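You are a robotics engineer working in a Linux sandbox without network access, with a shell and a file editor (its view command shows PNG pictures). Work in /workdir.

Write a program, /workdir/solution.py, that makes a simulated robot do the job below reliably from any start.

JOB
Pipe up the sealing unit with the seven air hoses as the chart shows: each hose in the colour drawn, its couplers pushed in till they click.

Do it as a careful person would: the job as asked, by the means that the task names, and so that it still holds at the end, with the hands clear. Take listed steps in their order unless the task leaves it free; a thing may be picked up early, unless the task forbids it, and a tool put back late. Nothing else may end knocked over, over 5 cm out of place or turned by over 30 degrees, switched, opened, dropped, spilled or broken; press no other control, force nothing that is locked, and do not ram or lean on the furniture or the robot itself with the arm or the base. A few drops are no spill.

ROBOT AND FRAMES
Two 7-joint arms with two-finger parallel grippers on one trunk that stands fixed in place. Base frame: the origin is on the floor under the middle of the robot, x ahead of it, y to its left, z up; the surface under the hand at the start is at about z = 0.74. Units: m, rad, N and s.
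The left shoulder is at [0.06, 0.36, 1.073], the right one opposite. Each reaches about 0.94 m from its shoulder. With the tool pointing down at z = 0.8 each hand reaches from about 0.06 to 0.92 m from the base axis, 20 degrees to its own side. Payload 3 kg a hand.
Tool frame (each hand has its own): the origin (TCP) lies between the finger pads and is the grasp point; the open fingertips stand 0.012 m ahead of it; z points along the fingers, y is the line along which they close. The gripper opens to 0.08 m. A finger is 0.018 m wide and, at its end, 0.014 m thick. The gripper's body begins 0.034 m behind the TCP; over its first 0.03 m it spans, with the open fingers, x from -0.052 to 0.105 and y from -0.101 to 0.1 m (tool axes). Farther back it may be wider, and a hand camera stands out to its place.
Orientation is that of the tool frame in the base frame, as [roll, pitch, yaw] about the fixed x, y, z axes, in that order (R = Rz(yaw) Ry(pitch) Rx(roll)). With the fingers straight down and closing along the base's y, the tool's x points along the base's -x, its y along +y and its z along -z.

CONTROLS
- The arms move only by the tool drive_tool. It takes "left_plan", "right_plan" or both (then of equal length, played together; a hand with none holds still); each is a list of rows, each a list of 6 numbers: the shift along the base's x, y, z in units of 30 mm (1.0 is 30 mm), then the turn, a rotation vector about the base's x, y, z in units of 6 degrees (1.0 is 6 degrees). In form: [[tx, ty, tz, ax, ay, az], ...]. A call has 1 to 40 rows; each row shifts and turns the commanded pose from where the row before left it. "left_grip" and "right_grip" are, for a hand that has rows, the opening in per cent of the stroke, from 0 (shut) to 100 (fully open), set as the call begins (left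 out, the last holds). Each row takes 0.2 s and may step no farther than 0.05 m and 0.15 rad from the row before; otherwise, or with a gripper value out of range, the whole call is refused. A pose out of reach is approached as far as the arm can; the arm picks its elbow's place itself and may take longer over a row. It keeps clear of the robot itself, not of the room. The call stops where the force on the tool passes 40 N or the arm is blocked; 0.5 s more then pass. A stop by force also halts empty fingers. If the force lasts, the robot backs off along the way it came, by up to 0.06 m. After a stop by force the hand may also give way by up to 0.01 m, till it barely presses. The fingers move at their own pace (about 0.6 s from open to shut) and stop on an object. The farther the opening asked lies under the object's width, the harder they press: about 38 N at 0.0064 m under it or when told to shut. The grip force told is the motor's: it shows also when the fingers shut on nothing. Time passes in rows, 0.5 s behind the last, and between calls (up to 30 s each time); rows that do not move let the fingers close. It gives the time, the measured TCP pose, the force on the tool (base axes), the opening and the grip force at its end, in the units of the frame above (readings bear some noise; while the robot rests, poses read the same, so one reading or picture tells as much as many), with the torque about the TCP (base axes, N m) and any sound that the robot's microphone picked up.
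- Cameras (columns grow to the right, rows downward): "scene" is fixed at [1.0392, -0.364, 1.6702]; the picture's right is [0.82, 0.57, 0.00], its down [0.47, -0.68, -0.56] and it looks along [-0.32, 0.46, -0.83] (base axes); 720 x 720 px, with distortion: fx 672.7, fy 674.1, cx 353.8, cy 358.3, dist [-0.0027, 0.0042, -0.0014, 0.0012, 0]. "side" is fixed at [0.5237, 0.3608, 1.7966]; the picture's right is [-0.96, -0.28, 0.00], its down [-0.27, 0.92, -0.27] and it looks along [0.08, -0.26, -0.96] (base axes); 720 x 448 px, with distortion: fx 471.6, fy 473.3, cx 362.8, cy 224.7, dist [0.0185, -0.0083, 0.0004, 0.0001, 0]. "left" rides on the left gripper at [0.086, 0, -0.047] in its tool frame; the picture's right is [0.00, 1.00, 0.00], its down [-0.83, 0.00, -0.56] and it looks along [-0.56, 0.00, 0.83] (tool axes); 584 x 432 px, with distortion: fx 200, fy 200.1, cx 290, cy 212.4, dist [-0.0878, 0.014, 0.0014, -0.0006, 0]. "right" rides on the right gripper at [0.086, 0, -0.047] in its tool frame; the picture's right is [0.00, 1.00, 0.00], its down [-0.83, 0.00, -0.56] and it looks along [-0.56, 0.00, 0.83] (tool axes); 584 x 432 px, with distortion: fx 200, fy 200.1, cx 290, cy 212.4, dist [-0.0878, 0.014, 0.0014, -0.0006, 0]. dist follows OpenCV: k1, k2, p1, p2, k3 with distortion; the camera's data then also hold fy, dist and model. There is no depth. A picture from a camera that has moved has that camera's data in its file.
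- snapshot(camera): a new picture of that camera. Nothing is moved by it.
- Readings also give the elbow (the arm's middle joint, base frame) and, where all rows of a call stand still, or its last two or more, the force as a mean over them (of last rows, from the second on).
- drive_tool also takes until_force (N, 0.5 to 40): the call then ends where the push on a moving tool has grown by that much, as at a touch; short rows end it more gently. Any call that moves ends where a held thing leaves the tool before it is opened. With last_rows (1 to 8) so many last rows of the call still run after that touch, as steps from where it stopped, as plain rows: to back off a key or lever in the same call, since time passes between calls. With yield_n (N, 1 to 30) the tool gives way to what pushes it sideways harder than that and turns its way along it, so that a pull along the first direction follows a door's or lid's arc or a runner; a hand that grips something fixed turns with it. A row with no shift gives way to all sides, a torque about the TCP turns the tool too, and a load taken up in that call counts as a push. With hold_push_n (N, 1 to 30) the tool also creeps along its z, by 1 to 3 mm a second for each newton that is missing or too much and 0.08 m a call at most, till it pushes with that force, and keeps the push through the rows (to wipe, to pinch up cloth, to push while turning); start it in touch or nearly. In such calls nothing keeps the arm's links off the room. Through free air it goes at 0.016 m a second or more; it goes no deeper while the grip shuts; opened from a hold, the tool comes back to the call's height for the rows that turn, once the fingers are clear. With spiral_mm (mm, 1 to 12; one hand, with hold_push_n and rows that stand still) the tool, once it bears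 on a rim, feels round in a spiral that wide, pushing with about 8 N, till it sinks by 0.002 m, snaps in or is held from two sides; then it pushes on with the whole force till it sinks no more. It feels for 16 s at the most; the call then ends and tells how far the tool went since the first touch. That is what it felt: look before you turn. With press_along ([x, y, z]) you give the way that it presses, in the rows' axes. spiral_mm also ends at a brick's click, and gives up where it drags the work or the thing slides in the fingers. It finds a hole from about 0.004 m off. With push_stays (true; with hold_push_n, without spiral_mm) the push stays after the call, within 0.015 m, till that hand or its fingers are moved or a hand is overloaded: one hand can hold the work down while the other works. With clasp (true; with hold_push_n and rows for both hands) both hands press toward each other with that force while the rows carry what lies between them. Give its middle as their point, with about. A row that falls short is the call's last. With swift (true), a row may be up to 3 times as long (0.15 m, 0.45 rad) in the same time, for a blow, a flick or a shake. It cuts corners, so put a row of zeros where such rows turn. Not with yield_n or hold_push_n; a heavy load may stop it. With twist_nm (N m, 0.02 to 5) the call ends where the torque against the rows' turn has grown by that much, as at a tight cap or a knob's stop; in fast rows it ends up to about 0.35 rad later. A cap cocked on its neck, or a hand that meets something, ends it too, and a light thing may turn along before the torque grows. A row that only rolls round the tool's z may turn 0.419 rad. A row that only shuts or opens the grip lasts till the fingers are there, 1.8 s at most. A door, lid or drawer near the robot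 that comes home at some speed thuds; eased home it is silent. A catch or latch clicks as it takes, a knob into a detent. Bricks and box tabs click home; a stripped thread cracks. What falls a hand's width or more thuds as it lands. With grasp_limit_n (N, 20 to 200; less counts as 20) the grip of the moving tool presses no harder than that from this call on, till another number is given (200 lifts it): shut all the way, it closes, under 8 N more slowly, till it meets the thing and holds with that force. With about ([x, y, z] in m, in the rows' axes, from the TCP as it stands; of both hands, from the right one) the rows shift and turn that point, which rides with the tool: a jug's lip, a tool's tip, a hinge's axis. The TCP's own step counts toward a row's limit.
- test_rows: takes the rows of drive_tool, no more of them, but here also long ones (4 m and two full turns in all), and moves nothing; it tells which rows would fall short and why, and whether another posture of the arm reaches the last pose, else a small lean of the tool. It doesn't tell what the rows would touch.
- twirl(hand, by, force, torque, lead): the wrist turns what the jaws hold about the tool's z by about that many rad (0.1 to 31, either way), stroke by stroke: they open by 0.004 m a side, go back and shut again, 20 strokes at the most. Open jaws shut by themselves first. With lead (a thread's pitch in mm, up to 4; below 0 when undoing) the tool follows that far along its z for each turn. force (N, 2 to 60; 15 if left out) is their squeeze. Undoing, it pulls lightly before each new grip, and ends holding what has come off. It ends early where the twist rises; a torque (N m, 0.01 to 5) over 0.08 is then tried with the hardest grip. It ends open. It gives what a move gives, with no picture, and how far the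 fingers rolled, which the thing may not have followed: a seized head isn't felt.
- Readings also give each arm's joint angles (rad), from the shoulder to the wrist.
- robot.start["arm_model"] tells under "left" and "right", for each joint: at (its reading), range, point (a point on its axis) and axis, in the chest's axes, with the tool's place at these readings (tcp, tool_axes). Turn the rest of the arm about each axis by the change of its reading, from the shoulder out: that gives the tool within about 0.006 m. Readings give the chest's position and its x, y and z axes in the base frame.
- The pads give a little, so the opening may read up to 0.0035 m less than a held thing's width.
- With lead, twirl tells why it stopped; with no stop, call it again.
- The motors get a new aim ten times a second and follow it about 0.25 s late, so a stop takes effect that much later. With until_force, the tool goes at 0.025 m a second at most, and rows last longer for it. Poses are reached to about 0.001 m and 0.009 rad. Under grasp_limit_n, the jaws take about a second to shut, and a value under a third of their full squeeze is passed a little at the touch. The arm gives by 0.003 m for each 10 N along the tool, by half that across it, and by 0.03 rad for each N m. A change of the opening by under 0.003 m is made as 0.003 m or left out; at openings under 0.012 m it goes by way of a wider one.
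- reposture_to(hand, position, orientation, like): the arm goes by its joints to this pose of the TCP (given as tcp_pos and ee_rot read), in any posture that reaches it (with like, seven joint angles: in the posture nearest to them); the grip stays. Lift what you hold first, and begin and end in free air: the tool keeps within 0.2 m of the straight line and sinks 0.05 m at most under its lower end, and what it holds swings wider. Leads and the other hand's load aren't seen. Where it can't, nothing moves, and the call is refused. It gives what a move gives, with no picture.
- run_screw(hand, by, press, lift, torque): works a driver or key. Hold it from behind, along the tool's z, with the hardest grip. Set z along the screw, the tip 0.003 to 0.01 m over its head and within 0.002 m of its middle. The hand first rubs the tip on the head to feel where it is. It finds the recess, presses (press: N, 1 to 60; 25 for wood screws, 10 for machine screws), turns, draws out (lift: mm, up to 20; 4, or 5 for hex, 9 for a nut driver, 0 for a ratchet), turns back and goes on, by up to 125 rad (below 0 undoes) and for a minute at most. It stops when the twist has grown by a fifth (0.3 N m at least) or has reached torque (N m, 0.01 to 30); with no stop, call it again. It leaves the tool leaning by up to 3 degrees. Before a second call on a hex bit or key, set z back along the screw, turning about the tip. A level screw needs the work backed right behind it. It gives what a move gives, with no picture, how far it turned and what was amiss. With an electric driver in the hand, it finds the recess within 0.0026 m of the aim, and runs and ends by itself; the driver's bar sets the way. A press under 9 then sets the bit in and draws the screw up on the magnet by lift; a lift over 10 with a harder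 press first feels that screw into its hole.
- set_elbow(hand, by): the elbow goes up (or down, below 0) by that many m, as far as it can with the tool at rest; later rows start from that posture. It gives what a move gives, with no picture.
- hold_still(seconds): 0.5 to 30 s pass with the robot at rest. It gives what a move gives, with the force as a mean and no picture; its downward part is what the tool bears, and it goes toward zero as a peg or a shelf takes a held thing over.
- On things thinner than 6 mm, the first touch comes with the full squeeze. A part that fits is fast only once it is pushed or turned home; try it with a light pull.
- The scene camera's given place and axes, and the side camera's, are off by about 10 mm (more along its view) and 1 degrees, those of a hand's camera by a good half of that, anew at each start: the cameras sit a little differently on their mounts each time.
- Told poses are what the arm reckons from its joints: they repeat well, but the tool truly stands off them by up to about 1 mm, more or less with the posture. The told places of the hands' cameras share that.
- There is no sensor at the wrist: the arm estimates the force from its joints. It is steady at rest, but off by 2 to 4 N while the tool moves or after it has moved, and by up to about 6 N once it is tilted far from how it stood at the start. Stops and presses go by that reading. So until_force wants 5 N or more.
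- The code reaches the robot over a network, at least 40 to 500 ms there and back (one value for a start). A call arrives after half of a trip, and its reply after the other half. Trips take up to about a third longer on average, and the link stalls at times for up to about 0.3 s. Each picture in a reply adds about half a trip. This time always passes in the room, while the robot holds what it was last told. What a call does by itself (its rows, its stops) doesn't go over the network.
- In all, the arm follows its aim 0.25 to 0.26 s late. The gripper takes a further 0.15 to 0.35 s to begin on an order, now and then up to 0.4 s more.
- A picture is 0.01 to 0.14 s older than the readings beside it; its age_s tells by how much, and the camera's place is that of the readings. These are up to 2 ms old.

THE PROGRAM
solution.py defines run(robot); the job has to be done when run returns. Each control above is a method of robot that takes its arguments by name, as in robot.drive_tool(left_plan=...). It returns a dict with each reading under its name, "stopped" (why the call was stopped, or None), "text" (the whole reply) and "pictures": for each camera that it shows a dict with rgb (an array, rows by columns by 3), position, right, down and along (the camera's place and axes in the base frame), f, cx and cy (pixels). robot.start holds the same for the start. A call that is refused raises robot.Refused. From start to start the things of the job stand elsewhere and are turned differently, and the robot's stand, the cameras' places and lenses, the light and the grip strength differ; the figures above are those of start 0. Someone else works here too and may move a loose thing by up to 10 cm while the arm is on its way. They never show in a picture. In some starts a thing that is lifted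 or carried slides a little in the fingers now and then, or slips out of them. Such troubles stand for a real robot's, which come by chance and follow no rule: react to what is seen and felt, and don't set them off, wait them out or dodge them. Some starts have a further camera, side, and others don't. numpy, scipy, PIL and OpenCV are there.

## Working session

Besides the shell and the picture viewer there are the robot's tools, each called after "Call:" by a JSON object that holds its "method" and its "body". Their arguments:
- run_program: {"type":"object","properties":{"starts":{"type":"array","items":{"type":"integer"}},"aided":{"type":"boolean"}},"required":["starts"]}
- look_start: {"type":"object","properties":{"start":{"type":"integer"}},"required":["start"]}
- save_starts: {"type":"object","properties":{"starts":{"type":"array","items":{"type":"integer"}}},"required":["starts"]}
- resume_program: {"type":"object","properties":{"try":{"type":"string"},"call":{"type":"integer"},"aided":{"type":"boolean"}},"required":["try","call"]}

Start 0 reads:
t: 0.0
left_tcp_pos: [0.5277, 0.2617, 1.0501]
left_ee_rot: [3.142, -0.002, -3.14]
left_ft_force: [0.0, 0.0, 0.0]
left_ft_torque: [0.0, 0.0, 0.0]
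left_gripper_width: 0.0801
left_grip_force: 0.0
left_joint angles: [0.11, -0.183, 0.094, 2.334, 0.021, 0.991, 0.192]
left_elbow: [0.082, 0.35, 1.3991]
right_tcp_pos: [0.6344, -0.2113, 1.0237]
right_ee_rot: [-3.141, 0.0, -3.142]
right_ft_force: [0.0, 0.0, 0.0]
right_ft_torque: [0.0, 0.0, 0.0]
right_gripper_width: 0.0801
right_grip_force: 0.2
right_joint angles: [0.178, 0.18, 0.079, 1.963, -0.017, 0.998, 0.264]
right_elbow: [0.194, -0.329, 1.3688]
chest position: [0.0001, -0.0001, 1.073]
chest axes: [[1.0, 0.0004, 0.0], [-0.0004, 1.0, 0.0], [0.0, 0.0, 1.0]]
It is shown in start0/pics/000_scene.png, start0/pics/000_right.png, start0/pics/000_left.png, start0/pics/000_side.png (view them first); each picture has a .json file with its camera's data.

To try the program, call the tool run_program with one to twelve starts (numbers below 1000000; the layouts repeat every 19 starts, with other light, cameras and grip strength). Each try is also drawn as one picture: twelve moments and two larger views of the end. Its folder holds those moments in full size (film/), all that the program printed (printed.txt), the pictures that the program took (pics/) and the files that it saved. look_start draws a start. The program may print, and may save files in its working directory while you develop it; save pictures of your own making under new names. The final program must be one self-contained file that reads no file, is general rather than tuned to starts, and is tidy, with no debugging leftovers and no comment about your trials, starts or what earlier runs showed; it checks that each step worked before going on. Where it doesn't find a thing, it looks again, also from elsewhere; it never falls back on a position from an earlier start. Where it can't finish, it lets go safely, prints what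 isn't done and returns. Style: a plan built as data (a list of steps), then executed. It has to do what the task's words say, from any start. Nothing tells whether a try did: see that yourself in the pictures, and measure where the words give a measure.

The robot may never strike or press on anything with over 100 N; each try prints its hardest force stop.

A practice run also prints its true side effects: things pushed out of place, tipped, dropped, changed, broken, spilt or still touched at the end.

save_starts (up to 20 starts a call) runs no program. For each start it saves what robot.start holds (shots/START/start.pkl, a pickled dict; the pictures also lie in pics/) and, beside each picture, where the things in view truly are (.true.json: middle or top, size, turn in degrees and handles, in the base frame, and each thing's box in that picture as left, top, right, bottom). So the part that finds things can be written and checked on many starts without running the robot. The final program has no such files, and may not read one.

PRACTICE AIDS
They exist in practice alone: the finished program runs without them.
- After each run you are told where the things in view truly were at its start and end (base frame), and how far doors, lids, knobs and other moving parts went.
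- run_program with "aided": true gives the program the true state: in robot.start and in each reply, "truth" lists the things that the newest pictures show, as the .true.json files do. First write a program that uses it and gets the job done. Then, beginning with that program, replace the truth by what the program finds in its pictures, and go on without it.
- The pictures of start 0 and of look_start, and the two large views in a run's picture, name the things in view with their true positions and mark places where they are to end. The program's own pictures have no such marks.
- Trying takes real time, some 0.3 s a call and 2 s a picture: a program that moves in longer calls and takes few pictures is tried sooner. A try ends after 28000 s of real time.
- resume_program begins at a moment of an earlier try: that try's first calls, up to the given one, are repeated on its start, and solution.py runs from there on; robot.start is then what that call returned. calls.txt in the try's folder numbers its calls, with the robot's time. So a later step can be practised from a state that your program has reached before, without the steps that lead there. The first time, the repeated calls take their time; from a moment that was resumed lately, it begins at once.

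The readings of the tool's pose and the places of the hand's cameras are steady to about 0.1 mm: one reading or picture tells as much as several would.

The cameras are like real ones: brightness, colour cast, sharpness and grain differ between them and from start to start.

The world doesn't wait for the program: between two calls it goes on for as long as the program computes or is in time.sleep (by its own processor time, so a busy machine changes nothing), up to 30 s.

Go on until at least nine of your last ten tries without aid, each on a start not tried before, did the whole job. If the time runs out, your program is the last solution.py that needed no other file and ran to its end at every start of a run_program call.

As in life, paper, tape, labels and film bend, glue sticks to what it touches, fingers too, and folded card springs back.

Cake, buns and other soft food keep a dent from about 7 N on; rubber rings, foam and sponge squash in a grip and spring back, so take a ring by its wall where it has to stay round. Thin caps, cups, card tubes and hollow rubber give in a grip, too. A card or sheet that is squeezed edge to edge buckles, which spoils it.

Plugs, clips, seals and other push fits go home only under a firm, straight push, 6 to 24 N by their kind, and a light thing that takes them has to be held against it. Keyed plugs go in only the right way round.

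```bash
cd /workdir; ls -laR . | head -60; nproc; free -g; python3 -c "import cv2, scipy, numpy; print(cv2.__version__, scipy.__version__, numpy.__version__)"; for f in start0/pics/*.json; do echo $f; cat $f; echo; done
```

```text
.:
total 16
drwxr-xr-x  4 agent agent 4096 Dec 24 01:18 .
drwxr-xr-x 22 root  root  4096 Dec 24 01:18 ..
drwxr-xr-x  2 agent agent 4096 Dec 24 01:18 pics
drwxr-xr-x  3 agent agent 4096 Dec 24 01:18 start0

./pics:
total 8
drwxr-xr-x 2 agent agent 4096 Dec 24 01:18 .
drwxr-xr-x 4 agent agent 4096 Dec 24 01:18 ..

./start0:
total 12
drwxr-xr-x 3 agent agent 4096 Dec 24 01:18 .
drwxr-xr-x 4 agent agent 4096 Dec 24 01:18 ..
drwxr-xr-x 2 agent agent 4096 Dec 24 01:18 pics

./start0/pics:
total 1984
drwxr-xr-x 2 agent agent   4096 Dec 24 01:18 .
drwxr-xr-x 3 agent agent   4096 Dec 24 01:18 ..
-rw-r--r-- 1 agent agent    274 Jan  1  1970 000_left.json
-rw-r--r-- 1 agent agent 326049 Jan  1  1970 000_left.png
-rw-r--r-- 1 agent agent    275 Jan  1  1970 000_right.json
-rw-r--r-- 1 agent agent 382698 Jan  1  1970 000_right.png
-rw-r--r-- 1 agent agent    273 Jan  1  1970 000_scene.json
-rw-r--r-- 1 agent agent 751085 Jan  1  1970 000_scene.png
-rw-r--r-- 1 agent agent    277 Jan  1  1970 000_side.json
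-rw-r--r-- 1 agent agent 536927 Jan  1  1970 000_side.png
2
               total        used        free      shared  buff/cache   available
Mem:               3           0           3           0           0           3
Swap:              0           0           0
4.12.0 1.16.1 2.3.5
start0/pics/000_left.json
{"position": [0.4413, 0.2614, 1.098], "right": [-0.0003, 1.0, -0.0019], "down": [0.8274, 0.0013, 0.5616], "along": [0.5616, -0.0014, -0.8274], "f": 200.0, "cx": 290.0, "cy": 212.4, "fy": 200.1, "dist": [-0.0878, 0.014, 0.0014, -0.0006, 0], "model": "radial", "age_s": 0.087}
start0/pics/000_right.json
{"position": [0.5496, -0.2111, 1.0707], "right": [0.0008, 1.0, -0.0014], "down": [0.8266, 0.0002, 0.5629], "along": [0.5629, -0.0016, -0.8266], "f": 200.0, "cx": 290.0, "cy": 212.4, "fy": 200.1, "dist": [-0.0878, 0.014, 0.0014, -0.0006, 0], "model": "radial", "age_s": 0.085}
start0/pics/000_scene.json
{"position": [1.0392, -0.364, 1.6702], "right": [0.823, 0.5681, 0.0], "down": [0.4707, -0.6818, -0.56], "along": [-0.3181, 0.4609, -0.8285], "f": 672.7, "cx": 353.8, "cy": 358.3, "fy": 674.1, "dist": [-0.0027, 0.0042, -0.0014, 0.0012, 0], "model": "radial", "age_s": 0.064}
start0/pics/000_side.json
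{"position": [0.5237, 0.3608, 1.7966], "right": [-0.9593, -0.2822, 0.0], "down": [-0.2717, 0.9236, -0.2705], "along": [0.0764, -0.2595, -0.9627], "f": 471.6, "cx": 362.8, "cy": 224.7, "fy": 473.3, "dist": [0.0185, -0.0083, 0.0004, 0.0001, 0], "model": "radial", "age_s": 0.074}
```

View /workdir/start0/pics/000_scene.png

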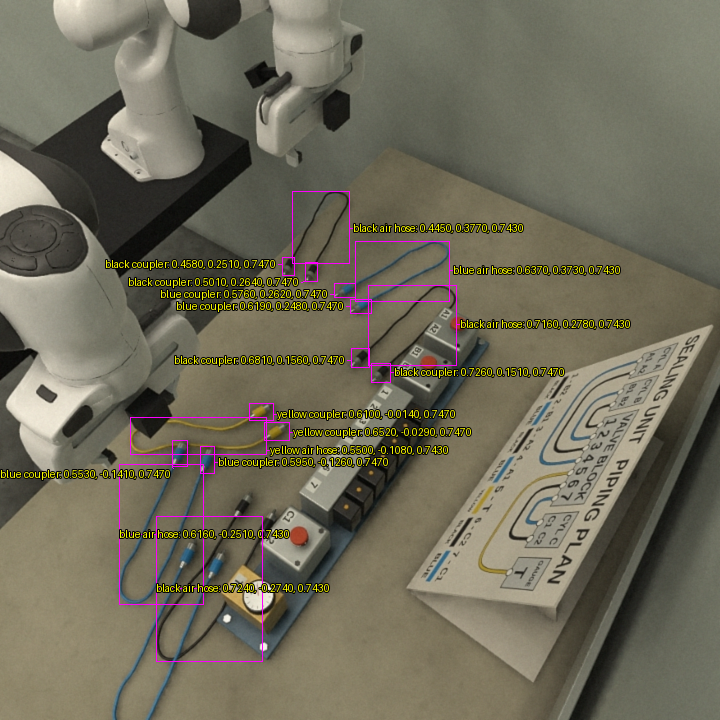

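View /workdir/start0/pics/000_right.png

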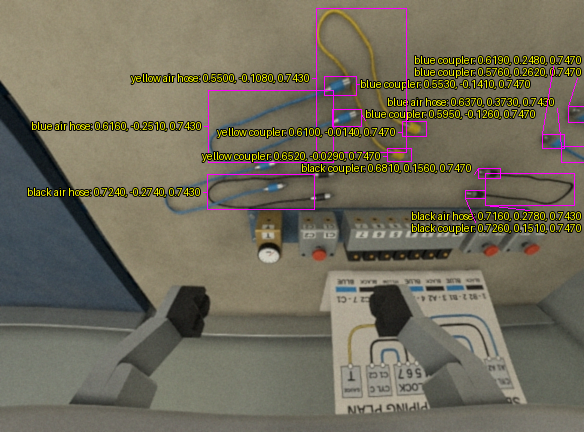

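View /workdir/start0/pics/000_left.png

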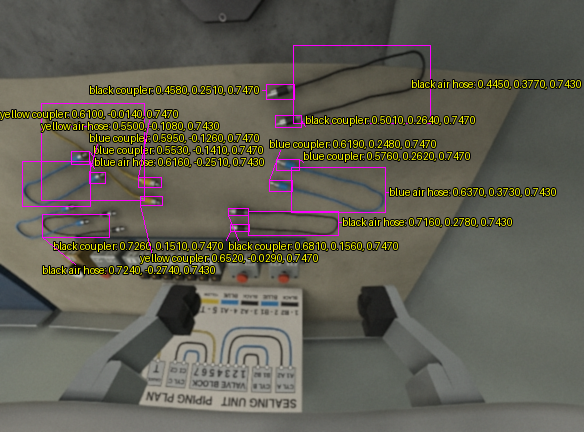

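View /workdir/start0/pics/000_side.png

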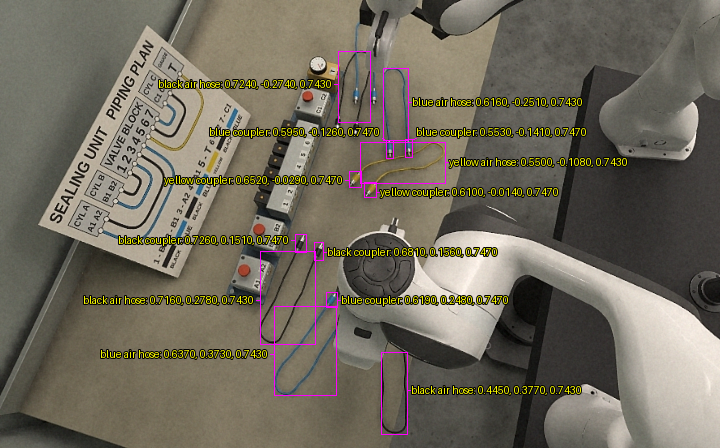

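Call:
{"method": "save_starts", "body": {"starts": [0,1,2,3,4,5,6,7,8,9,10,11,12,13,14,15,16,17,18,19]}}

```text
shots/0: start.pkl, pics/000_scene.true.json, pics/000_right.true.json, pics/000_left.true.json, pics/000_side.true.json
shots/1: start.pkl, pics/000_scene.true.json, pics/000_right.true.json, pics/000_left.true.json, pics/000_side.true.json
shots/2: start.pkl, pics/000_scene.true.json, pics/000_right.true.json, pics/000_left.true.json, pics/000_side.true.json
shots/3: start.pkl, pics/000_scene.true.json, pics/000_right.true.json, pics/000_left.true.json, pics/000_side.true.json
shots/4: start.pkl, pics/000_scene.true.json, pics/000_right.true.json, pics/000_left.true.json, pics/000_side.true.json
shots/5: start.pkl, pics/000_scene.true.json, pics/000_right.true.json, pics/000_left.true.json, pics/000_side.true.json
shots/6: start.pkl, pics/000_scene.true.json, pics/000_right.true.json, pics/000_left.true.json, pics/000_side.true.json
shots/7: start.pkl, pics/000_scene.true.json, pics/000_right.true.json, pics/000_left.true.json, pics/000_side.true.json
shots/8: start.pkl, pics/000_scene.true.json, pics/000_right.true.json, pics/000_left.true.json, pics/000_side.true.json
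shots/9: start.pkl, pics/000_scene.true.json, pics/000_right.true.json, pics/000_left.true.json, pics/000_side.true.json
shots/10: start.pkl, pics/000_scene.true.json, pics/000_right.true.json, pics/000_left.true.json, pics/000_side.true.json
shots/11: start.pkl, pics/000_scene.true.json, pics/000_right.true.json, pics/000_left.true.json, pics/000_side.true.json
shots/12: start.pkl, pics/000_scene.true.json, pics/000_right.true.json, pics/000_left.true.json, pics/000_side.true.json
shots/13: start.pkl, pics/000_scene.true.json, pics/000_right.true.json, pics/000_left.true.json, pics/000_side.true.json
shots/14: start.pkl, pics/000_scene.true.json, pics/000_right.true.json, pics/000_left.true.json, pics/000_side.true.json
shots/15: start.pkl, pics/000_scene.true.json, pics/000_right.true.json, pics/000_left.true.json, pics/000_side.true.json
shots/16: start.pkl, pics/000_scene.true.json, pics/000_right.true.json, pics/000_left.true.json, pics/000_side.true.json
shots/17: start.pkl, pics/000_scene.true.json, pics/000_right.true.json, pics/000_left.true.json, pics/000_side.true.json
shots/18: start.pkl, pics/000_scene.true.json, pics/000_right.true.json, pics/000_left.true.json, pics/000_side.true.json
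shots/19: start.pkl, pics/000_scene.true.json, pics/000_right.true.json, pics/000_left.true.json, pics/000_side.true.json
```

```bash
cd /workdir; ls shots/0 shots/0/pics; cat shots/0/pics/000_scene.true.json; echo; python3 -c "
import pickle
d=pickle.load(open('shots/0/start.pkl','rb'))
for k,v in d.items():
    if k=='pictures':
        for c,p in v.items(): print(c,{a:(b if a!='rgb' else b.shape) for a,b in p.items()})
    else: print(k,':',v)
"
```

```text
shots/0:
pics
start.pkl

shots/0/pics:
000_left.json
000_left.png
000_left.true.json
000_right.json
000_right.png
000_right.true.json
000_scene.json
000_scene.png
000_scene.true.json
000_side.json
000_side.png
000_side.true.json
{"time_s": 0.0, "things": [{"name": "black air hose", "centre": [0.445, 0.377, 0.743], "corners": [[0.403, 0.46, 0.74], [0.453, 0.27, 0.747], [0.496, 0.283, 0.747], [0.44, 0.466, 0.743]], "top_z": 0.747, "box": [292, 191, 349, 263]}, {"name": "black coupler", "centre": [0.458, 0.251, 0.747], "size": [0.014, 0.014, 0.044], "yaw": -164.0, "tilt": 90, "foot_top_z": [0.739, 0.755], "box": [282, 257, 294, 275]}, {"name": "black coupler", "centre": [0.501, 0.264, 0.747], "size": [0.014, 0.014, 0.044], "yaw": -164.0, "tilt": 90, "foot_top_z": [0.739, 0.755], "box": [305, 262, 317, 281]}, {"name": "blue air hose", "centre": [0.616, -0.251, 0.743], "corners": [[0.559, -0.16, 0.747], [0.627, -0.339, 0.742], [0.661, -0.33, 0.742], [0.602, -0.144, 0.747]], "top_z": 0.747, "box": [119, 464, 203, 604]}, {"name": "blue coupler", "centre": [0.553, -0.141, 0.747], "size": [0.014, 0.014, 0.044], "yaw": -169.0, "tilt": 90, "foot_top_z": [0.74, 0.754], "box": [172, 440, 187, 466]}, {"name": "blue coupler", "centre": [0.595, -0.126, 0.747], "size": [0.014, 0.014, 0.044], "yaw": 124.0, "tilt": 90, "foot_top_z":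 [0.74, 0.754], "box": [200, 446, 214, 473]}, {"name": "black air hose", "centre": [0.716, 0.278, 0.743], "corners": [[0.683, 0.176, 0.747], [0.728, 0.171, 0.747], [0.746, 0.362, 0.742], [0.709, 0.371, 0.742]], "top_z": 0.747, "box": [368, 285, 456, 365]}, {"name": "black coupler", "centre": [0.681, 0.156, 0.747], "size": [0.014, 0.014, 0.044], "yaw": 0.0, "tilt": 90, "foot_top_z": [0.74, 0.754], "box": [351, 348, 369, 367]}, {"name": "black coupler", "centre": [0.726, 0.151, 0.747], "size": [0.014, 0.014, 0.044], "yaw": 153.0, "tilt": 90, "foot_top_z": [0.74, 0.754], "box": [371, 363, 390, 382]}, {"name": "blue air hose", "centre": [0.637, 0.373, 0.743], "corners": [[0.583, 0.281, 0.747], [0.625, 0.267, 0.747], [0.681, 0.449, 0.742], [0.65, 0.462, 0.742]], "top_z": 0.747, "box": [355, 241, 449, 301]}, {"name": "blue coupler", "centre": [0.576, 0.262, 0.747], "size": [0.014, 0.014, 0.044], "yaw": 137.0, "tilt": 90, "foot_top_z": [0.74, 0.754], "box": [334, 283, 355, 297]}, {"name": "blue coupler", "centre": [0.619, 0.248, 0.747], "size": [0.014, 0.014, 0.044], "yaw": 136.0, "tilt": 90, "foot_top_z": [0.74, 0.754], "box": [350, 299, 371, 313]}, {"name": "yellow air hose", "centre": [0.55, -0.108, 0.743], "corners": [[0.469, -0.151, 0.742], [0.489, -0.174, 0.742], [0.646, -0.047, 0.747], [0.603, -0.033, 0.747]], "top_z": 0.747, "box": [130, 417, 266, 454]}, {"name": "yellow coupler", "centre": [0.61, -0.014, 0.747], "size": [0.014, 0.014, 0.044], "yaw": 147.0, "tilt": 90, "foot_top_z": [0.74, 0.754], "box": [249, 403, 273, 420]}, {"name": "yellow coupler", "centre": [0.652, -0.029, 0.747], "size": [0.014, 0.014, 0.044], "yaw": 130.0, "tilt": 90, "foot_top_z": [0.74, 0.754], "box": [264, 422, 289, 440]}, {"name": "black air hose", "centre": [0.724, -0.274, 0.743], "corners":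 [[0.689, -0.17, 0.747], [0.719, -0.363, 0.742], [0.747, -0.359, 0.742], [0.736, -0.171, 0.747]], "top_z": 0.747, "box": [156, 516, 262, 661]}]}
stopped : None
text : t: 0.0
left_tcp_pos: [0.5277, 0.2617, 1.0501]
left_ee_rot: [3.142, -0.002, -3.14]
left_ft_force: [0.0, 0.0, 0.0]
left_ft_torque: [0.0, 0.0, 0.0]
left_gripper_width: 0.0801
left_grip_force: 0.0
left_joint angles: [0.11, -0.183, 0.094, 2.334, 0.021, 0.991, 0.192]
left_elbow: [0.082, 0.35, 1.3991]
right_tcp_pos: [0.6344, -0.2113, 1.0237]
right_ee_rot: [-3.141, 0.0, -3.142]
right_ft_force: [0.0, 0.0, 0.0]
right_ft_torque: [0.0, 0.0, 0.0]
right_gripper_width: 0.0801
right_grip_force: 0.2
right_joint angles: [0.178, 0.18, 0.079, 1.963, -0.017, 0.998, 0.264]
right_elbow: [0.194, -0.329, 1.3688]
chest position: [0.0001, -0.0001, 1.073]
chest axes: [[1.0, 0.0004, 0.0], [-0.0004, 1.0, 0.0], [0.0, 0.0, 1.0]]
t : 0.0
left_tcp_pos : [0.5277, 0.2617, 1.0501]
left_ee_rot : [3.142, -0.002, -3.14]
left_ft_force : [0.0, 0.0, 0.0]
left_ft_torque : [0.0, 0.0, 0.0]
left_gripper_width : 0.0801
left_grip_force : 0.0
left_joint angles : [0.11, -0.183, 0.094, 2.334, 0.021, 0.991, 0.192]
left_elbow : [0.082, 0.35, 1.3991]
right_tcp_pos : [0.6344, -0.2113, 1.0237]
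right_ee_rot : [-3.141, 0.0, -3.142]
right_ft_force : [0.0, 0.0, 0.0]
right_ft_torque : [0.0, 0.0, 0.0]
right_gripper_width : 0.0801
right_grip_force : 0.2
right_joint angles : [0.178, 0.18, 0.079, 1.963, -0.017, 0.998, 0.264]
right_elbow : [0.194, -0.329, 1.3688]
chest position : [0.0001, -0.0001, 1.073]
chest axes : [[1.0, 0.0004, 0.0], [-0.0004, 1.0, 0.0], [0.0, 0.0, 1.0]]
scene {'position': array([ 1.0392, -0.364 ,  1.6702]), 'right': array([0.823 , 0.5681, 0.    ]), 'down': array([ 0.4707, -0.6818, -0.56  ]), 'along': array([-0.3181,  0.4609, -0.8285]), 'f': 672.7, 'cx': 353.8, 'cy': 358.3, 'fy': 674.1, 'dist': array([-0.0027,  0.0042, -0.0014,  0.0012,  0.    ]), 'model': 'radial', 'age_s': 0.064, 'rgb': (720, 720, 3)}
right {'position': array([ 0.5496, -0.2111,  1.0707]), 'right': array([ 8.0e-04,  1.0e+00, -1.4e-03]), 'down': array([8.266e-01, 2.000e-04, 5.629e-01]), 'along': array([ 0.5629, -0.0016, -0.8266]), 'f': 200.0, 'cx': 290.0, 'cy': 212.4, 'fy': 200.1, 'dist': array([-0.0878,  0.014 ,  0.0014, -0.0006,  0.    ]), 'model': 'radial', 'age_s': 0.085, 'rgb': (432, 584, 3)}
left {'position': array([0.4413, 0.2614, 1.098 ]), 'right': array([-3.0e-04,  1.0e+00, -1.9e-03]), 'down': array([0.8274, 0.0013, 0.5616]), 'along': array([ 0.5616, -0.0014, -0.8274]), 'f': 200.0, 'cx': 290.0, 'cy': 212.4, 'fy': 200.1, 'dist': array([-0.0878,  0.014 ,  0.0014, -0.0006,  0.    ]), 'model': 'radial', 'age_s': 0.087, 'rgb': (432, 584, 3)}
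side {'position': array([0.5237, 0.3608, 1.7966]), 'right': array([-0.9593, -0.2822,  0.    ]), 'down': array([-0.2717,  0.9236, -0.2705]), 'along': array([ 0.0764, -0.2595, -0.9627]), 'f': 471.6, 'cx': 362.8, 'cy': 224.7, 'fy': 473.3, 'dist': array([ 0.0185, -0.0083,  0.0004,  0.0001,  0.    ]), 'model': 'radial', 'age_s': 0.074, 'rgb': (448, 720, 3)}
arm_model : {'left': {'at': [0.10978, -0.18361, 0.0946, 2.3342, 0.02129, 0.99135, 0.19199], 'range': [[-2.86234, 2.86234], [-1.72788, 1.72788], [-2.86234, 2.86234], [0.10472, 3.03687], [-2.86234, 2.86234], [-0.57596, 3.12414], [-3.64774, 2.07694]], 'point': [[0.06, 0.36, 0.0], [0.06, 0.36, 0.0], [0.0026, 0.3663, 0.3107], [0.0821, 0.3497, 0.3257], [0.4414, 0.2784, 0.1841], [0.4414, 0.2784, 0.1841], [0.5277, 0.2616, 0.077]], 'axis': [[0.0, 0.0, -1.0], [0.1095, 0.994, 0.0], [0.1815, -0.02, -0.9832], [0.2013, 0.9794, 0.0172], [-0.821, 0.1591, 0.5484], [0.1899, 0.9818, -0.0005], [0.001, 0.0003, 1.0]], 'slides': [False, False, False, False, False, False, False], 'tcp': [0.5276, 0.2616, -0.023], 'tool_axes': [[-1.0, -0.001, 0.001], [-0.001, 1.0, -0.0003], [-0.001, -0.0003, -1.0]]}, 'right': {'at': [0.1782, 0.18047, 0.07819, 1.96262, -0.01676, 0.99885, 0.26407], 'range': [[-2.86234, 2.86234], [-1.72788, 1.72788], [-2.86234, 2.86234], [0.10472, 3.03687], [-2.86234, 2.86234], [-0.57596, 3.12414], [-3.64774, 2.07694]], 'point': [[0.06, -0.36, 0.0], [0.06, -0.36, 0.0], [0.1158, -0.3499, 0.3109], [0.1943, -0.3293, 0.2961], [0.5495, -0.2346, 0.1577], [0.5495, -0.2346, 0.1577], [0.6345, -0.2116, 0.0507]], 'axis': [[0.0, 0.0, 1.0], [-0.1773, 0.9842, 0.0], [0.1767, 0.0318, 0.9838], [-0.2524, 0.9675, 0.014], [0.8118, 0.2196, -0.5411], [-0.2612, 0.9653, -0.0001], [0.0002, 0.0, -1.0]], 'slides': [False, False, False, False, False, False, False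], 'tcp': [0.6345, -0.2116, -0.0493], 'tool_axes': [[-1.0, -0.0002, -0.0002], [-0.0002, 1.0, 0.0], [0.0002, 0.0, -1.0]]}}
```

```bash
cd /workdir; mkdir -p v; python3 -c "
import pickle, numpy as np, cv2
ims=[]
for s in range(20):
    d=pickle.load(open(f'shots/{s}/start.pkl','rb'))
    print(s, list(d['pictures']), d['pictures']['scene']['position'], d['pictures']['scene']['f'], d['pictures']['scene']['rgb'].shape,d['pictures']['side']['position'], d['pictures']['left']['f'],d['pictures']['left']['rgb'].shape, d['left_tcp_pos'], d['right_tcp_pos'], d['chest position'])
    ims.append(d['pictures']['scene']['rgb'])
for k in range(5):
    a=ims[4*k:4*k+4]
    cv2.imwrite(f'v/scenes{k}.png', np.vstack([np.hstack(a[:2]),np.hstack(a[2:])])[:,:,::-1])
"
python3 -c "
import json
for c in ['scene','side','left','right']:
    d=json.load(open('/workdir/shots/1/pics/000_%s.true.json'%c))
    print(c)
    for t in d['things']: print('  ',t)
"
```

```text
0 ['scene', 'right', 'left', 'side'] [ 1.0392 -0.364   1.6702] 672.7 (720, 720, 3) [0.5237 0.3608 1.7966] 200.0 (432, 584, 3) [0.5277, 0.2617, 1.0501] [0.6344, -0.2113, 1.0237] [0.0001, -0.0001, 1.073]
1 ['scene', 'right', 'left', 'side'] [0.9335 0.5694 1.6175] 598.2 (720, 720, 3) [0.4579 0.0937 1.8672] 200.0 (432, 584, 3) [0.4846, 0.1957, 1.1167] [0.5745, -0.2135, 1.0908] [-0.0001, -0.0001, 1.073]
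2 ['scene', 'right', 'left', 'side'] [ 0.8784 -0.5365  1.631 ] 718.8 (720, 720, 3) [ 0.1312 -0.0516  1.8241] 200.0 (432, 584, 3) [0.6246, 0.2217, 1.0269] [0.5548, -0.2858, 1.0184] [-0.0001, 0.0, 1.0731]
3 ['scene', 'right', 'left', 'side'] [0.0759 0.6653 1.5522] 747.4 (720, 720, 3) [0.1208 0.1031 1.7951] 200.0 (432, 584, 3) [0.5832, 0.3541, 1.0852] [0.5545, -0.1591, 1.1156] [0.0001, -0.0001, 1.073]
4 ['scene', 'right', 'left', 'side'] [0.93   0.4435 1.6065] 616.6 (720, 720, 3) [ 0.2653 -0.0307  1.8113] 200.0 (432, 584, 3) [0.5797, 0.3665, 1.1081] [0.6215, -0.2084, 1.0891] [-0.0, -0.0002, 1.0729]
5 ['scene', 'right', 'left', 'side'] [ 0.9675 -0.4417  1.62  ] 658.9 (720, 720, 3) [ 0.2136 -0.0567  1.7773] 200.0 (432, 584, 3) [0.5956, 0.256, 1.0879] [0.5982, -0.2737, 1.0903] [0.0001, -0.0, 1.0731]
6 ['scene', 'right', 'left', 'side'] [-0.4405 -1.5326  2.2277] 971.6 (720, 720, 3) [0.6278 0.4591 1.6407] 200.0 (432, 584, 3) [0.4072, 0.0506, 1.0958] [0.4852, -0.3255, 1.0699] [0.0002, 0.0, 1.0731]
7 ['scene', 'right', 'left', 'side'] [0.9389 0.6728 1.5796] 625.1 (720, 720, 3) [ 0.3284 -0.1354  1.7726] 200.0 (432, 584, 3) [0.4898, 0.2791, 1.0964] [0.6779, -0.1482, 1.0329] [-0.0001, 0.0, 1.0729]
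8 ['scene', 'right', 'left', 'side'] [0.5311 0.5315 1.7108] 635.0 (720, 720, 3) [ 0.4089 -0.7211  1.5608] 200.0 (432, 584, 3) [0.482, 0.1845, 1.022] [0.5127, -0.1991, 1.1219] [-0.0, 0.0, 1.073]
9 ['scene', 'right', 'left', 'side'] [-0.0168 -0.8932  1.6277] 971.6 (720, 720, 3) [-0.4509 -1.5184  2.1184] 200.0 (432, 584, 3) [0.549, 0.2248, 1.0489] [0.5172, -0.2089, 1.1032] [0.0001, 0.0, 1.0731]
10 ['scene', 'right', 'left', 'side'] [ 0.0403 -0.9489  1.5443] 958.4 (720, 720, 3) [-0.3408 -1.6403  1.9762] 200.0 (432, 584, 3) [0.5464, 0.1789, 1.0992] [0.5151, -0.2204, 1.0687] [-0.0, 0.0, 1.0731]
11 ['scene', 'right', 'left', 'side'] [ 0.2885 -0.7053  1.4262] 662.4 (720, 720, 3) [ 0.8979 -0.7323  1.8708] 200.0 (432, 584, 3) [0.5705, 0.1979, 1.1138] [0.4667, -0.2684, 1.0967] [0.0002, -0.0001, 1.0729]
12 ['scene', 'right', 'left', 'side'] [-0.3047 -1.6659  2.1403] 971.6 (720, 720, 3) [ 0.0221 -0.9967  1.635 ] 200.0 (432, 584, 3) [0.6067, 0.1665, 1.0574] [0.5696, -0.2952, 1.025] [-0.0001, -0.0001, 1.0729]
13 ['scene', 'right', 'left', 'side'] [0.885  0.4804 1.6656] 647.8 (720, 720, 3) [ 0.4106 -0.1606  1.8227] 200.0 (432, 584, 3) [0.5906, 0.2765, 1.0903] [0.5867, -0.1633, 1.0758] [-0.0, -0.0001, 1.073]
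14 ['scene', 'right', 'left', 'side'] [ 0.9908 -0.1782  1.6879] 689.7 (720, 720, 3) [0.3497 0.0039 1.8434] 200.0 (432, 584, 3) [0.6048, 0.3445, 1.0475] [0.5666, -0.2695, 1.0388] [0.0001, 0.0, 1.073]
15 ['scene', 'right', 'left', 'side'] [ 0.8844 -0.5455  1.6879] 672.8 (720, 720, 3) [ 0.3223 -0.1349  1.8284] 200.0 (432, 584, 3) [0.5373, 0.1656, 1.1053] [0.5685, -0.3985, 1.0414] [0.0001, 0.0002, 1.0729]
16 ['scene', 'right', 'left', 'side'] [ 0.2347 -0.6575  1.4302] 619.2 (720, 720, 3) [-0.101  -1.6488  2.1135] 200.0 (432, 584, 3) [0.5464, 0.3117, 1.0587] [0.5481, -0.1389, 1.0884] [0.0001, 0.0001, 1.0732]
17 ['scene', 'right', 'left', 'side'] [ 0.2025 -0.674   1.4515] 728.4 (720, 720, 3) [0.4899 0.2418 1.857 ] 200.0 (432, 584, 3) [0.4776, 0.2856, 1.0206] [0.558, -0.2327, 1.1155] [0.0001, 0.0002, 1.0732]
18 ['scene', 'right', 'left', 'side'] [ 0.6791 -0.6472  1.5805] 730.6 (720, 720, 3) [ 0.2499 -0.0445  1.7895] 200.0 (432, 584, 3) [0.5312, 0.1733, 1.0473] [0.4867, -0.3088, 1.078] [-0.0, -0.0, 1.0729]
19 ['scene', 'right', 'left', 'side'] [ 0.8309 -0.5952  1.6092] 708.2 (720, 720, 3) [0.403  0.3052 1.7987] 200.0 (432, 584, 3) [0.4822, 0.1824, 1.0307] [0.5857, -0.2559, 1.0791] [-0.0002, -0.0001, 1.0731]
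scene
   {'name': 'black air hose', 'centre': [0.621, 0.304, 0.743], 'corners': [[0.577, 0.206, 0.747], [0.622, 0.197, 0.747], [0.66, 0.385, 0.742], [0.624, 0.397, 0.742]], 'top_z': 0.747, 'box': [355, 442, 446, 559]}
   {'name': 'black coupler', 'centre': [0.573, 0.187, 0.747], 'size': [0.014, 0.014, 0.044], 'yaw': -4.0, 'tilt': 90, 'foot_top_z': [0.74, 0.754], 'box': [366, 423, 382, 444]}
   {'name': 'black coupler', 'centre': [0.617, 0.178, 0.747], 'size': [0.014, 0.014, 0.044], 'yaw': 144.0, 'tilt': 90, 'foot_top_z': [0.74, 0.754], 'box': [343, 434, 358, 456]}
   {'name': 'blue air hose', 'centre': [0.467, -0.252, 0.743], 'corners': [[0.425, -0.333, 0.742], [0.456, -0.342, 0.742], [0.52, -0.159, 0.747], [0.477, -0.145, 0.747]], 'top_z': 0.747, 'box': [248, 239, 297, 302]}
   {'name': 'blue coupler', 'centre': [0.483, -0.126, 0.747], 'size': [0.014, 0.014, 0.044], 'yaw': 146.0, 'tilt': 90, 'foot_top_z': [0.74, 0.754], 'box': [295, 295, 306, 311]}
   {'name': 'blue coupler', 'centre': [0.526, -0.14, 0.747], 'size': [0.014, 0.014, 0.044], 'yaw': 105.0, 'tilt': 90, 'foot_top_z': [0.74, 0.754], 'box': [273, 302, 285, 319]}
   {'name': 'black air hose', 'centre': [0.605, 0.393, 0.745], 'corners': [[0.539, 0.457, 0.742], [0.647, 0.293, 0.747], [0.684, 0.321, 0.747], [0.572, 0.476, 0.742]], 'top_z': 0.748, 'box': [380, 504, 517, 567]}
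   {'name': 'black coupler', 'centre': [0.658, 0.277, 0.747], 'size': [0.014, 0.014, 0.044], 'yaw': 34.0, 'tilt': 90, 'foot_top_z': [0.739, 0.755], 'box': [359, 496, 387, 509]}
   {'name': 'black coupler', 'centre': [0.694, 0.304, 0.747], 'size': [0.014, 0.014, 0.044], 'yaw': -66.0, 'tilt': 89, 'foot_top_z': [0.74, 0.755], 'box': [352, 523, 381, 537]}
   {'name': 'blue air hose', 'centre': [0.513, 0.413, 0.743], 'corners': [[0.466, 0.489, 0.742], [0.533, 0.308, 0.747], [0.572, 0.324, 0.747], [0.498, 0.499, 0.742]], 'top_z': 0.747, 'box': [434, 468, 564, 545]}
   {'name': 'blue coupler', 'centre': [0.54, 0.29, 0.747], 'size': [0.014, 0.014, 0.044], 'yaw': 63.0, 'tilt': 90, 'foot_top_z': [0.74, 0.754], 'box': [419, 455, 445, 470]}
   {'name': 'blue coupler', 'centre': [0.581, 0.306, 0.747], 'size': [0.014, 0.014, 0.044], 'yaw': -172.0, 'tilt': 90, 'foot_top_z': [0.74, 0.754], 'box': [408, 478, 435, 492]}
   {'name': 'yellow air hose', 'centre': [0.455, -0.044, 0.743], 'corners': [[0.417, -0.127, 0.742], [0.448, -0.136, 0.742], [0.504, 0.051, 0.747], [0.461, 0.063, 0.747]], 'top_z': 0.747, 'box': [309, 288, 374, 362]}
   {'name': 'yellow coupler', 'centre': [0.466, 0.082, 0.747], 'size': [0.014, 0.014, 0.044], 'yaw': 27.0, 'tilt': 90, 'foot_top_z': [0.74, 0.754], 'box': [372, 353, 385, 371]}
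   {'name': 'yellow coupler', 'centre': [0.509, 0.07, 0.747], 'size': [0.014, 0.014, 0.044], 'yaw': 137.0, 'tilt': 90, 'foot_top_z': [0.74, 0.754], 'box': [350, 361, 363, 380]}
   {'name': 'black air hose', 'centre': [0.645, -0.213, 0.743], 'corners': [[0.583, -0.126, 0.747], [0.663, -0.297, 0.742], [0.693, -0.289, 0.742], [0.625, -0.108, 0.747]], 'top_z': 0.747, 'box': [165, 300, 258, 346]}
side
   {'name': 'black air hose', 'centre': [0.621, 0.304, 0.743], 'corners': [[0.577, 0.206, 0.747], [0.622, 0.197, 0.747], [0.66, 0.385, 0.742], [0.624, 0.397, 0.742]], 'top_z': 0.747, 'box': [231, 193, 313, 222]}
   {'name': 'black coupler', 'centre': [0.573, 0.187, 0.747], 'size': [0.014, 0.014, 0.044], 'yaw': -4.0, 'tilt': 90, 'foot_top_z': [0.74, 0.754], 'box': [310, 219, 328, 226]}
   {'name': 'black coupler', 'centre': [0.617, 0.178, 0.747], 'size': [0.014, 0.014, 0.044], 'yaw': 144.0, 'tilt': 90, 'foot_top_z': [0.74, 0.754], 'box': [313, 201, 331, 208]}
   {'name': 'blue air hose', 'centre': [0.467, -0.252, 0.743], 'corners': [[0.425, -0.333, 0.742], [0.456, -0.342, 0.742], [0.52, -0.159, 0.747], [0.477, -0.145, 0.747]], 'top_z': 0.747, 'box': [459, 230, 531, 267]}
   {'name': 'blue coupler', 'centre': [0.483, -0.126, 0.747], 'size': [0.014, 0.014, 0.044], 'yaw': 146.0, 'tilt': 90, 'foot_top_z': [0.74, 0.754], 'box': [442, 243, 459, 251]}
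   {'name': 'blue coupler', 'centre': [0.526, -0.14, 0.747], 'size': [0.014, 0.014, 0.044], 'yaw': 105.0, 'tilt': 90, 'foot_top_z': [0.74, 0.754], 'box': [445, 226, 463, 233]}
   {'name': 'black air hose', 'centre': [0.605, 0.393, 0.745], 'corners': [[0.539, 0.457, 0.742], [0.647, 0.293, 0.747], [0.684, 0.321, 0.747], [0.572, 0.476, 0.742]], 'top_z': 0.748, 'box': [201, 183, 273, 248]}
   {'name': 'black coupler', 'centre': [0.658, 0.277, 0.747], 'size': [0.014, 0.014, 0.044], 'yaw': 34.0, 'tilt': 90, 'foot_top_z': [0.739, 0.755], 'box': [273, 186, 287, 199]}
   {'name': 'black coupler', 'centre': [0.694, 0.304, 0.747], 'size': [0.014, 0.014, 0.044], 'yaw': -66.0, 'tilt': 89, 'foot_top_z': [0.74, 0.755], 'box': [260, 173, 275, 184]}
   {'name': 'blue air hose', 'centre': [0.513, 0.413, 0.743], 'corners': [[0.466, 0.489, 0.742], [0.533, 0.308, 0.747], [0.572, 0.324, 0.747], [0.498, 0.499, 0.742]], 'top_z': 0.747, 'box': [193, 251, 219, 280]}
   {'name': 'blue coupler', 'centre': [0.54, 0.29, 0.747], 'size': [0.014, 0.014, 0.044], 'yaw': 63.0, 'tilt': 90, 'foot_top_z': [0.74, 0.754]}
   {'name': 'blue coupler', 'centre': [0.581, 0.306, 0.747], 'size': [0.014, 0.014, 0.044], 'yaw': -172.0, 'tilt': 90, 'foot_top_z': [0.74, 0.754]}
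   {'name': 'yellow air hose', 'centre': [0.455, -0.044, 0.743], 'corners': [[0.417, -0.127, 0.742], [0.448, -0.136, 0.742], [0.504, 0.051, 0.747], [0.461, 0.063, 0.747]], 'top_z': 0.747, 'box': [375, 245, 458, 277]}
   {'name': 'yellow coupler', 'centre': [0.466, 0.082, 0.747], 'size': [0.014, 0.014, 0.044], 'yaw': 27.0, 'tilt': 90, 'foot_top_z': [0.74, 0.754], 'box': [357, 259, 375, 266]}
   {'name': 'yellow coupler', 'centre': [0.509, 0.07, 0.747], 'size': [0.014, 0.014, 0.044], 'yaw': 137.0, 'tilt': 90, 'foot_top_z': [0.74, 0.754], 'box': [360, 241, 378, 248]}
   {'name': 'black air hose', 'centre': [0.645, -0.213, 0.743], 'corners': [[0.583, -0.126, 0.747], [0.663, -0.297, 0.742], [0.693, -0.289, 0.742], [0.625, -0.108, 0.747]], 'top_z': 0.747, 'box': [437, 156, 510, 207]}
left
   {'name': 'black air hose', 'centre': [0.621, 0.304, 0.743], 'corners': [[0.577, 0.206, 0.747], [0.622, 0.197, 0.747], [0.66, 0.385, 0.742], [0.624, 0.397, 0.742]], 'top_z': 0.747, 'box': [294, 172, 378, 206]}
   {'name': 'black coupler', 'centre': [0.573, 0.187, 0.747], 'size': [0.014, 0.014, 0.044], 'yaw': -4.0, 'tilt': 90, 'foot_top_z': [0.74, 0.754], 'box': [279, 166, 299, 174]}
   {'name': 'black coupler', 'centre': [0.617, 0.178, 0.747], 'size': [0.014, 0.014, 0.044], 'yaw': 144.0, 'tilt': 90, 'foot_top_z': [0.74, 0.754], 'box': [275, 184, 294, 192]}
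   {'name': 'blue air hose', 'centre': [0.467, -0.252, 0.743], 'corners': [[0.425, -0.333, 0.742], [0.456, -0.342, 0.742], [0.52, -0.159, 0.747], [0.477, -0.145, 0.747]], 'top_z': 0.747, 'box': [32, 96, 130, 153]}
   {'name': 'blue coupler', 'centre': [0.483, -0.126, 0.747], 'size': [0.014, 0.014, 0.044], 'yaw': 146.0, 'tilt': 90, 'foot_top_z': [0.74, 0.754], 'box': [125, 125, 148, 137]}
   {'name': 'blue coupler', 'centre': [0.526, -0.14, 0.747], 'size': [0.014, 0.014, 0.044], 'yaw': 105.0, 'tilt': 90, 'foot_top_z': [0.74, 0.754], 'box': [127, 146, 149, 157]}
   {'name': 'black air hose', 'centre': [0.605, 0.393, 0.745], 'corners': [[0.539, 0.457, 0.742], [0.647, 0.293, 0.747], [0.684, 0.321, 0.747], [0.572, 0.476, 0.742]], 'top_z': 0.748, 'box': [332, 154, 418, 213]}
   {'name': 'black coupler', 'centre': [0.658, 0.277, 0.747], 'size': [0.014, 0.014, 0.044], 'yaw': 34.0, 'tilt': 90, 'foot_top_z': [0.739, 0.755], 'box': [318, 198, 334, 209]}
   {'name': 'black coupler', 'centre': [0.694, 0.304, 0.747], 'size': [0.014, 0.014, 0.044], 'yaw': -66.0, 'tilt': 89, 'foot_top_z': [0.74, 0.755], 'box': [327, 211, 343, 221]}
   {'name': 'blue air hose', 'centre': [0.513, 0.413, 0.743], 'corners': [[0.466, 0.489, 0.742], [0.533, 0.308, 0.747], [0.572, 0.324, 0.747], [0.498, 0.499, 0.742]], 'top_z': 0.747, 'box': [346, 117, 443, 173]}
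   {'name': 'blue coupler', 'centre': [0.54, 0.29, 0.747], 'size': [0.014, 0.014, 0.044], 'yaw': 63.0, 'tilt': 90, 'foot_top_z': [0.74, 0.754], 'box': [327, 150, 347, 162]}
   {'name': 'blue coupler', 'centre': [0.581, 0.306, 0.747], 'size': [0.014, 0.014, 0.044], 'yaw': -172.0, 'tilt': 90, 'foot_top_z': [0.74, 0.754], 'box': [332, 169, 352, 180]}
   {'name': 'yellow air hose', 'centre': [0.455, -0.044, 0.743], 'corners': [[0.417, -0.127, 0.742], [0.448, -0.136, 0.742], [0.504, 0.051, 0.747], [0.461, 0.063, 0.747]], 'top_z': 0.747, 'box': [120, 87, 224, 143]}
   {'name': 'yellow coupler', 'centre': [0.466, 0.082, 0.747], 'size': [0.014, 0.014, 0.044], 'yaw': 27.0, 'tilt': 90, 'foot_top_z': [0.74, 0.754], 'box': [222, 113, 246, 124]}
   {'name': 'yellow coupler', 'centre': [0.509, 0.07, 0.747], 'size': [0.014, 0.014, 0.044], 'yaw': 137.0, 'tilt': 90, 'foot_top_z': [0.74, 0.754], 'box': [220, 136, 241, 146]}
   {'name': 'black air hose', 'centre': [0.645, -0.213, 0.743], 'corners': [[0.583, -0.126, 0.747], [0.663, -0.297, 0.742], [0.693, -0.289, 0.742], [0.625, -0.108, 0.747]], 'top_z': 0.747, 'box': [105, 175, 164, 214]}
right
   {'name': 'black air hose', 'centre': [0.621, 0.304, 0.743], 'corners': [[0.577, 0.206, 0.747], [0.622, 0.197, 0.747], [0.66, 0.385, 0.742], [0.624, 0.397, 0.742]], 'top_z': 0.747, 'box': [478, 137, 552, 178]}
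   {'name': 'black coupler', 'centre': [0.573, 0.187, 0.747], 'size': [0.014, 0.014, 0.044], 'yaw': -4.0, 'tilt': 90, 'foot_top_z': [0.74, 0.754], 'box': [475, 131, 494, 142]}
   {'name': 'black coupler', 'centre': [0.617, 0.178, 0.747], 'size': [0.014, 0.014, 0.044], 'yaw': 144.0, 'tilt': 90, 'foot_top_z': [0.74, 0.754], 'box': [462, 152, 480, 161]}
   {'name': 'blue air hose', 'centre': [0.467, -0.252, 0.743], 'corners': [[0.425, -0.333, 0.742], [0.456, -0.342, 0.742], [0.52, -0.159, 0.747], [0.477, -0.145, 0.747]], 'top_z': 0.747, 'box': [210, 33, 332, 102]}
   {'name': 'blue coupler', 'centre': [0.483, -0.126, 0.747], 'size': [0.014, 0.014, 0.044], 'yaw': 146.0, 'tilt': 90, 'foot_top_z': [0.74, 0.754], 'box': [331, 70, 355, 85]}
   {'name': 'blue coupler', 'centre': [0.526, -0.14, 0.747], 'size': [0.014, 0.014, 0.044], 'yaw': 105.0, 'tilt': 90, 'foot_top_z': [0.74, 0.754], 'box': [321, 97, 344, 110]}
   {'name': 'black air hose', 'centre': [0.605, 0.393, 0.745], 'corners': [[0.539, 0.457, 0.742], [0.647, 0.293, 0.747], [0.684, 0.321, 0.747], [0.572, 0.476, 0.742]], 'top_z': 0.748, 'box': [507, 127, 587, 186]}
   {'name': 'black coupler', 'centre': [0.658, 0.277, 0.747], 'size': [0.014, 0.014, 0.044], 'yaw': 34.0, 'tilt': 90, 'foot_top_z': [0.739, 0.755], 'box': [490, 169, 511, 181]}
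   {'name': 'black coupler', 'centre': [0.694, 0.304, 0.747], 'size': [0.014, 0.014, 0.044], 'yaw': -66.0, 'tilt': 89, 'foot_top_z': [0.74, 0.755], 'box': [492, 183, 512, 194]}
   {'name': 'blue air hose', 'centre': [0.513, 0.413, 0.743], 'corners': [[0.466, 0.489, 0.742], [0.533, 0.308, 0.747], [0.572, 0.324, 0.747], [0.498, 0.499, 0.742]], 'top_z': 0.747, 'box': [541, 102, 587, 141]}
   {'name': 'blue coupler', 'centre': [0.54, 0.29, 0.747], 'size': [0.014, 0.014, 0.044], 'yaw': 63.0, 'tilt': 90, 'foot_top_z': [0.74, 0.754], 'box': [524, 116, 550, 129]}
   {'name': 'blue coupler', 'centre': [0.581, 0.306, 0.747], 'size': [0.014, 0.014, 0.044], 'yaw': -172.0, 'tilt': 90, 'foot_top_z': [0.74, 0.754], 'box': [519, 137, 543, 149]}
   {'name': 'yellow air hose', 'centre': [0.455, -0.044, 0.743], 'corners': [[0.417, -0.127, 0.742], [0.448, -0.136, 0.742], [0.504, 0.051, 0.747], [0.461, 0.063, 0.747]], 'top_z': 0.747, 'box': [336, 27, 453, 97]}
   {'name': 'yellow coupler', 'centre': [0.466, 0.082, 0.747], 'size': [0.014, 0.014, 0.044], 'yaw': 27.0, 'tilt': 90, 'foot_top_z': [0.74, 0.754], 'box': [448, 65, 470, 80]}
   {'name': 'yellow coupler', 'centre': [0.509, 0.07, 0.747], 'size': [0.014, 0.014, 0.044], 'yaw': 137.0, 'tilt': 90, 'foot_top_z': [0.74, 0.754], 'box': [434, 93, 455, 106]}
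   {'name': 'black air hose', 'centre': [0.645, -0.213, 0.743], 'corners': [[0.583, -0.126, 0.747], [0.663, -0.297, 0.742], [0.693, -0.289, 0.742], [0.625, -0.108, 0.747]], 'top_z': 0.747, 'box': [252, 136, 343, 186]}
```

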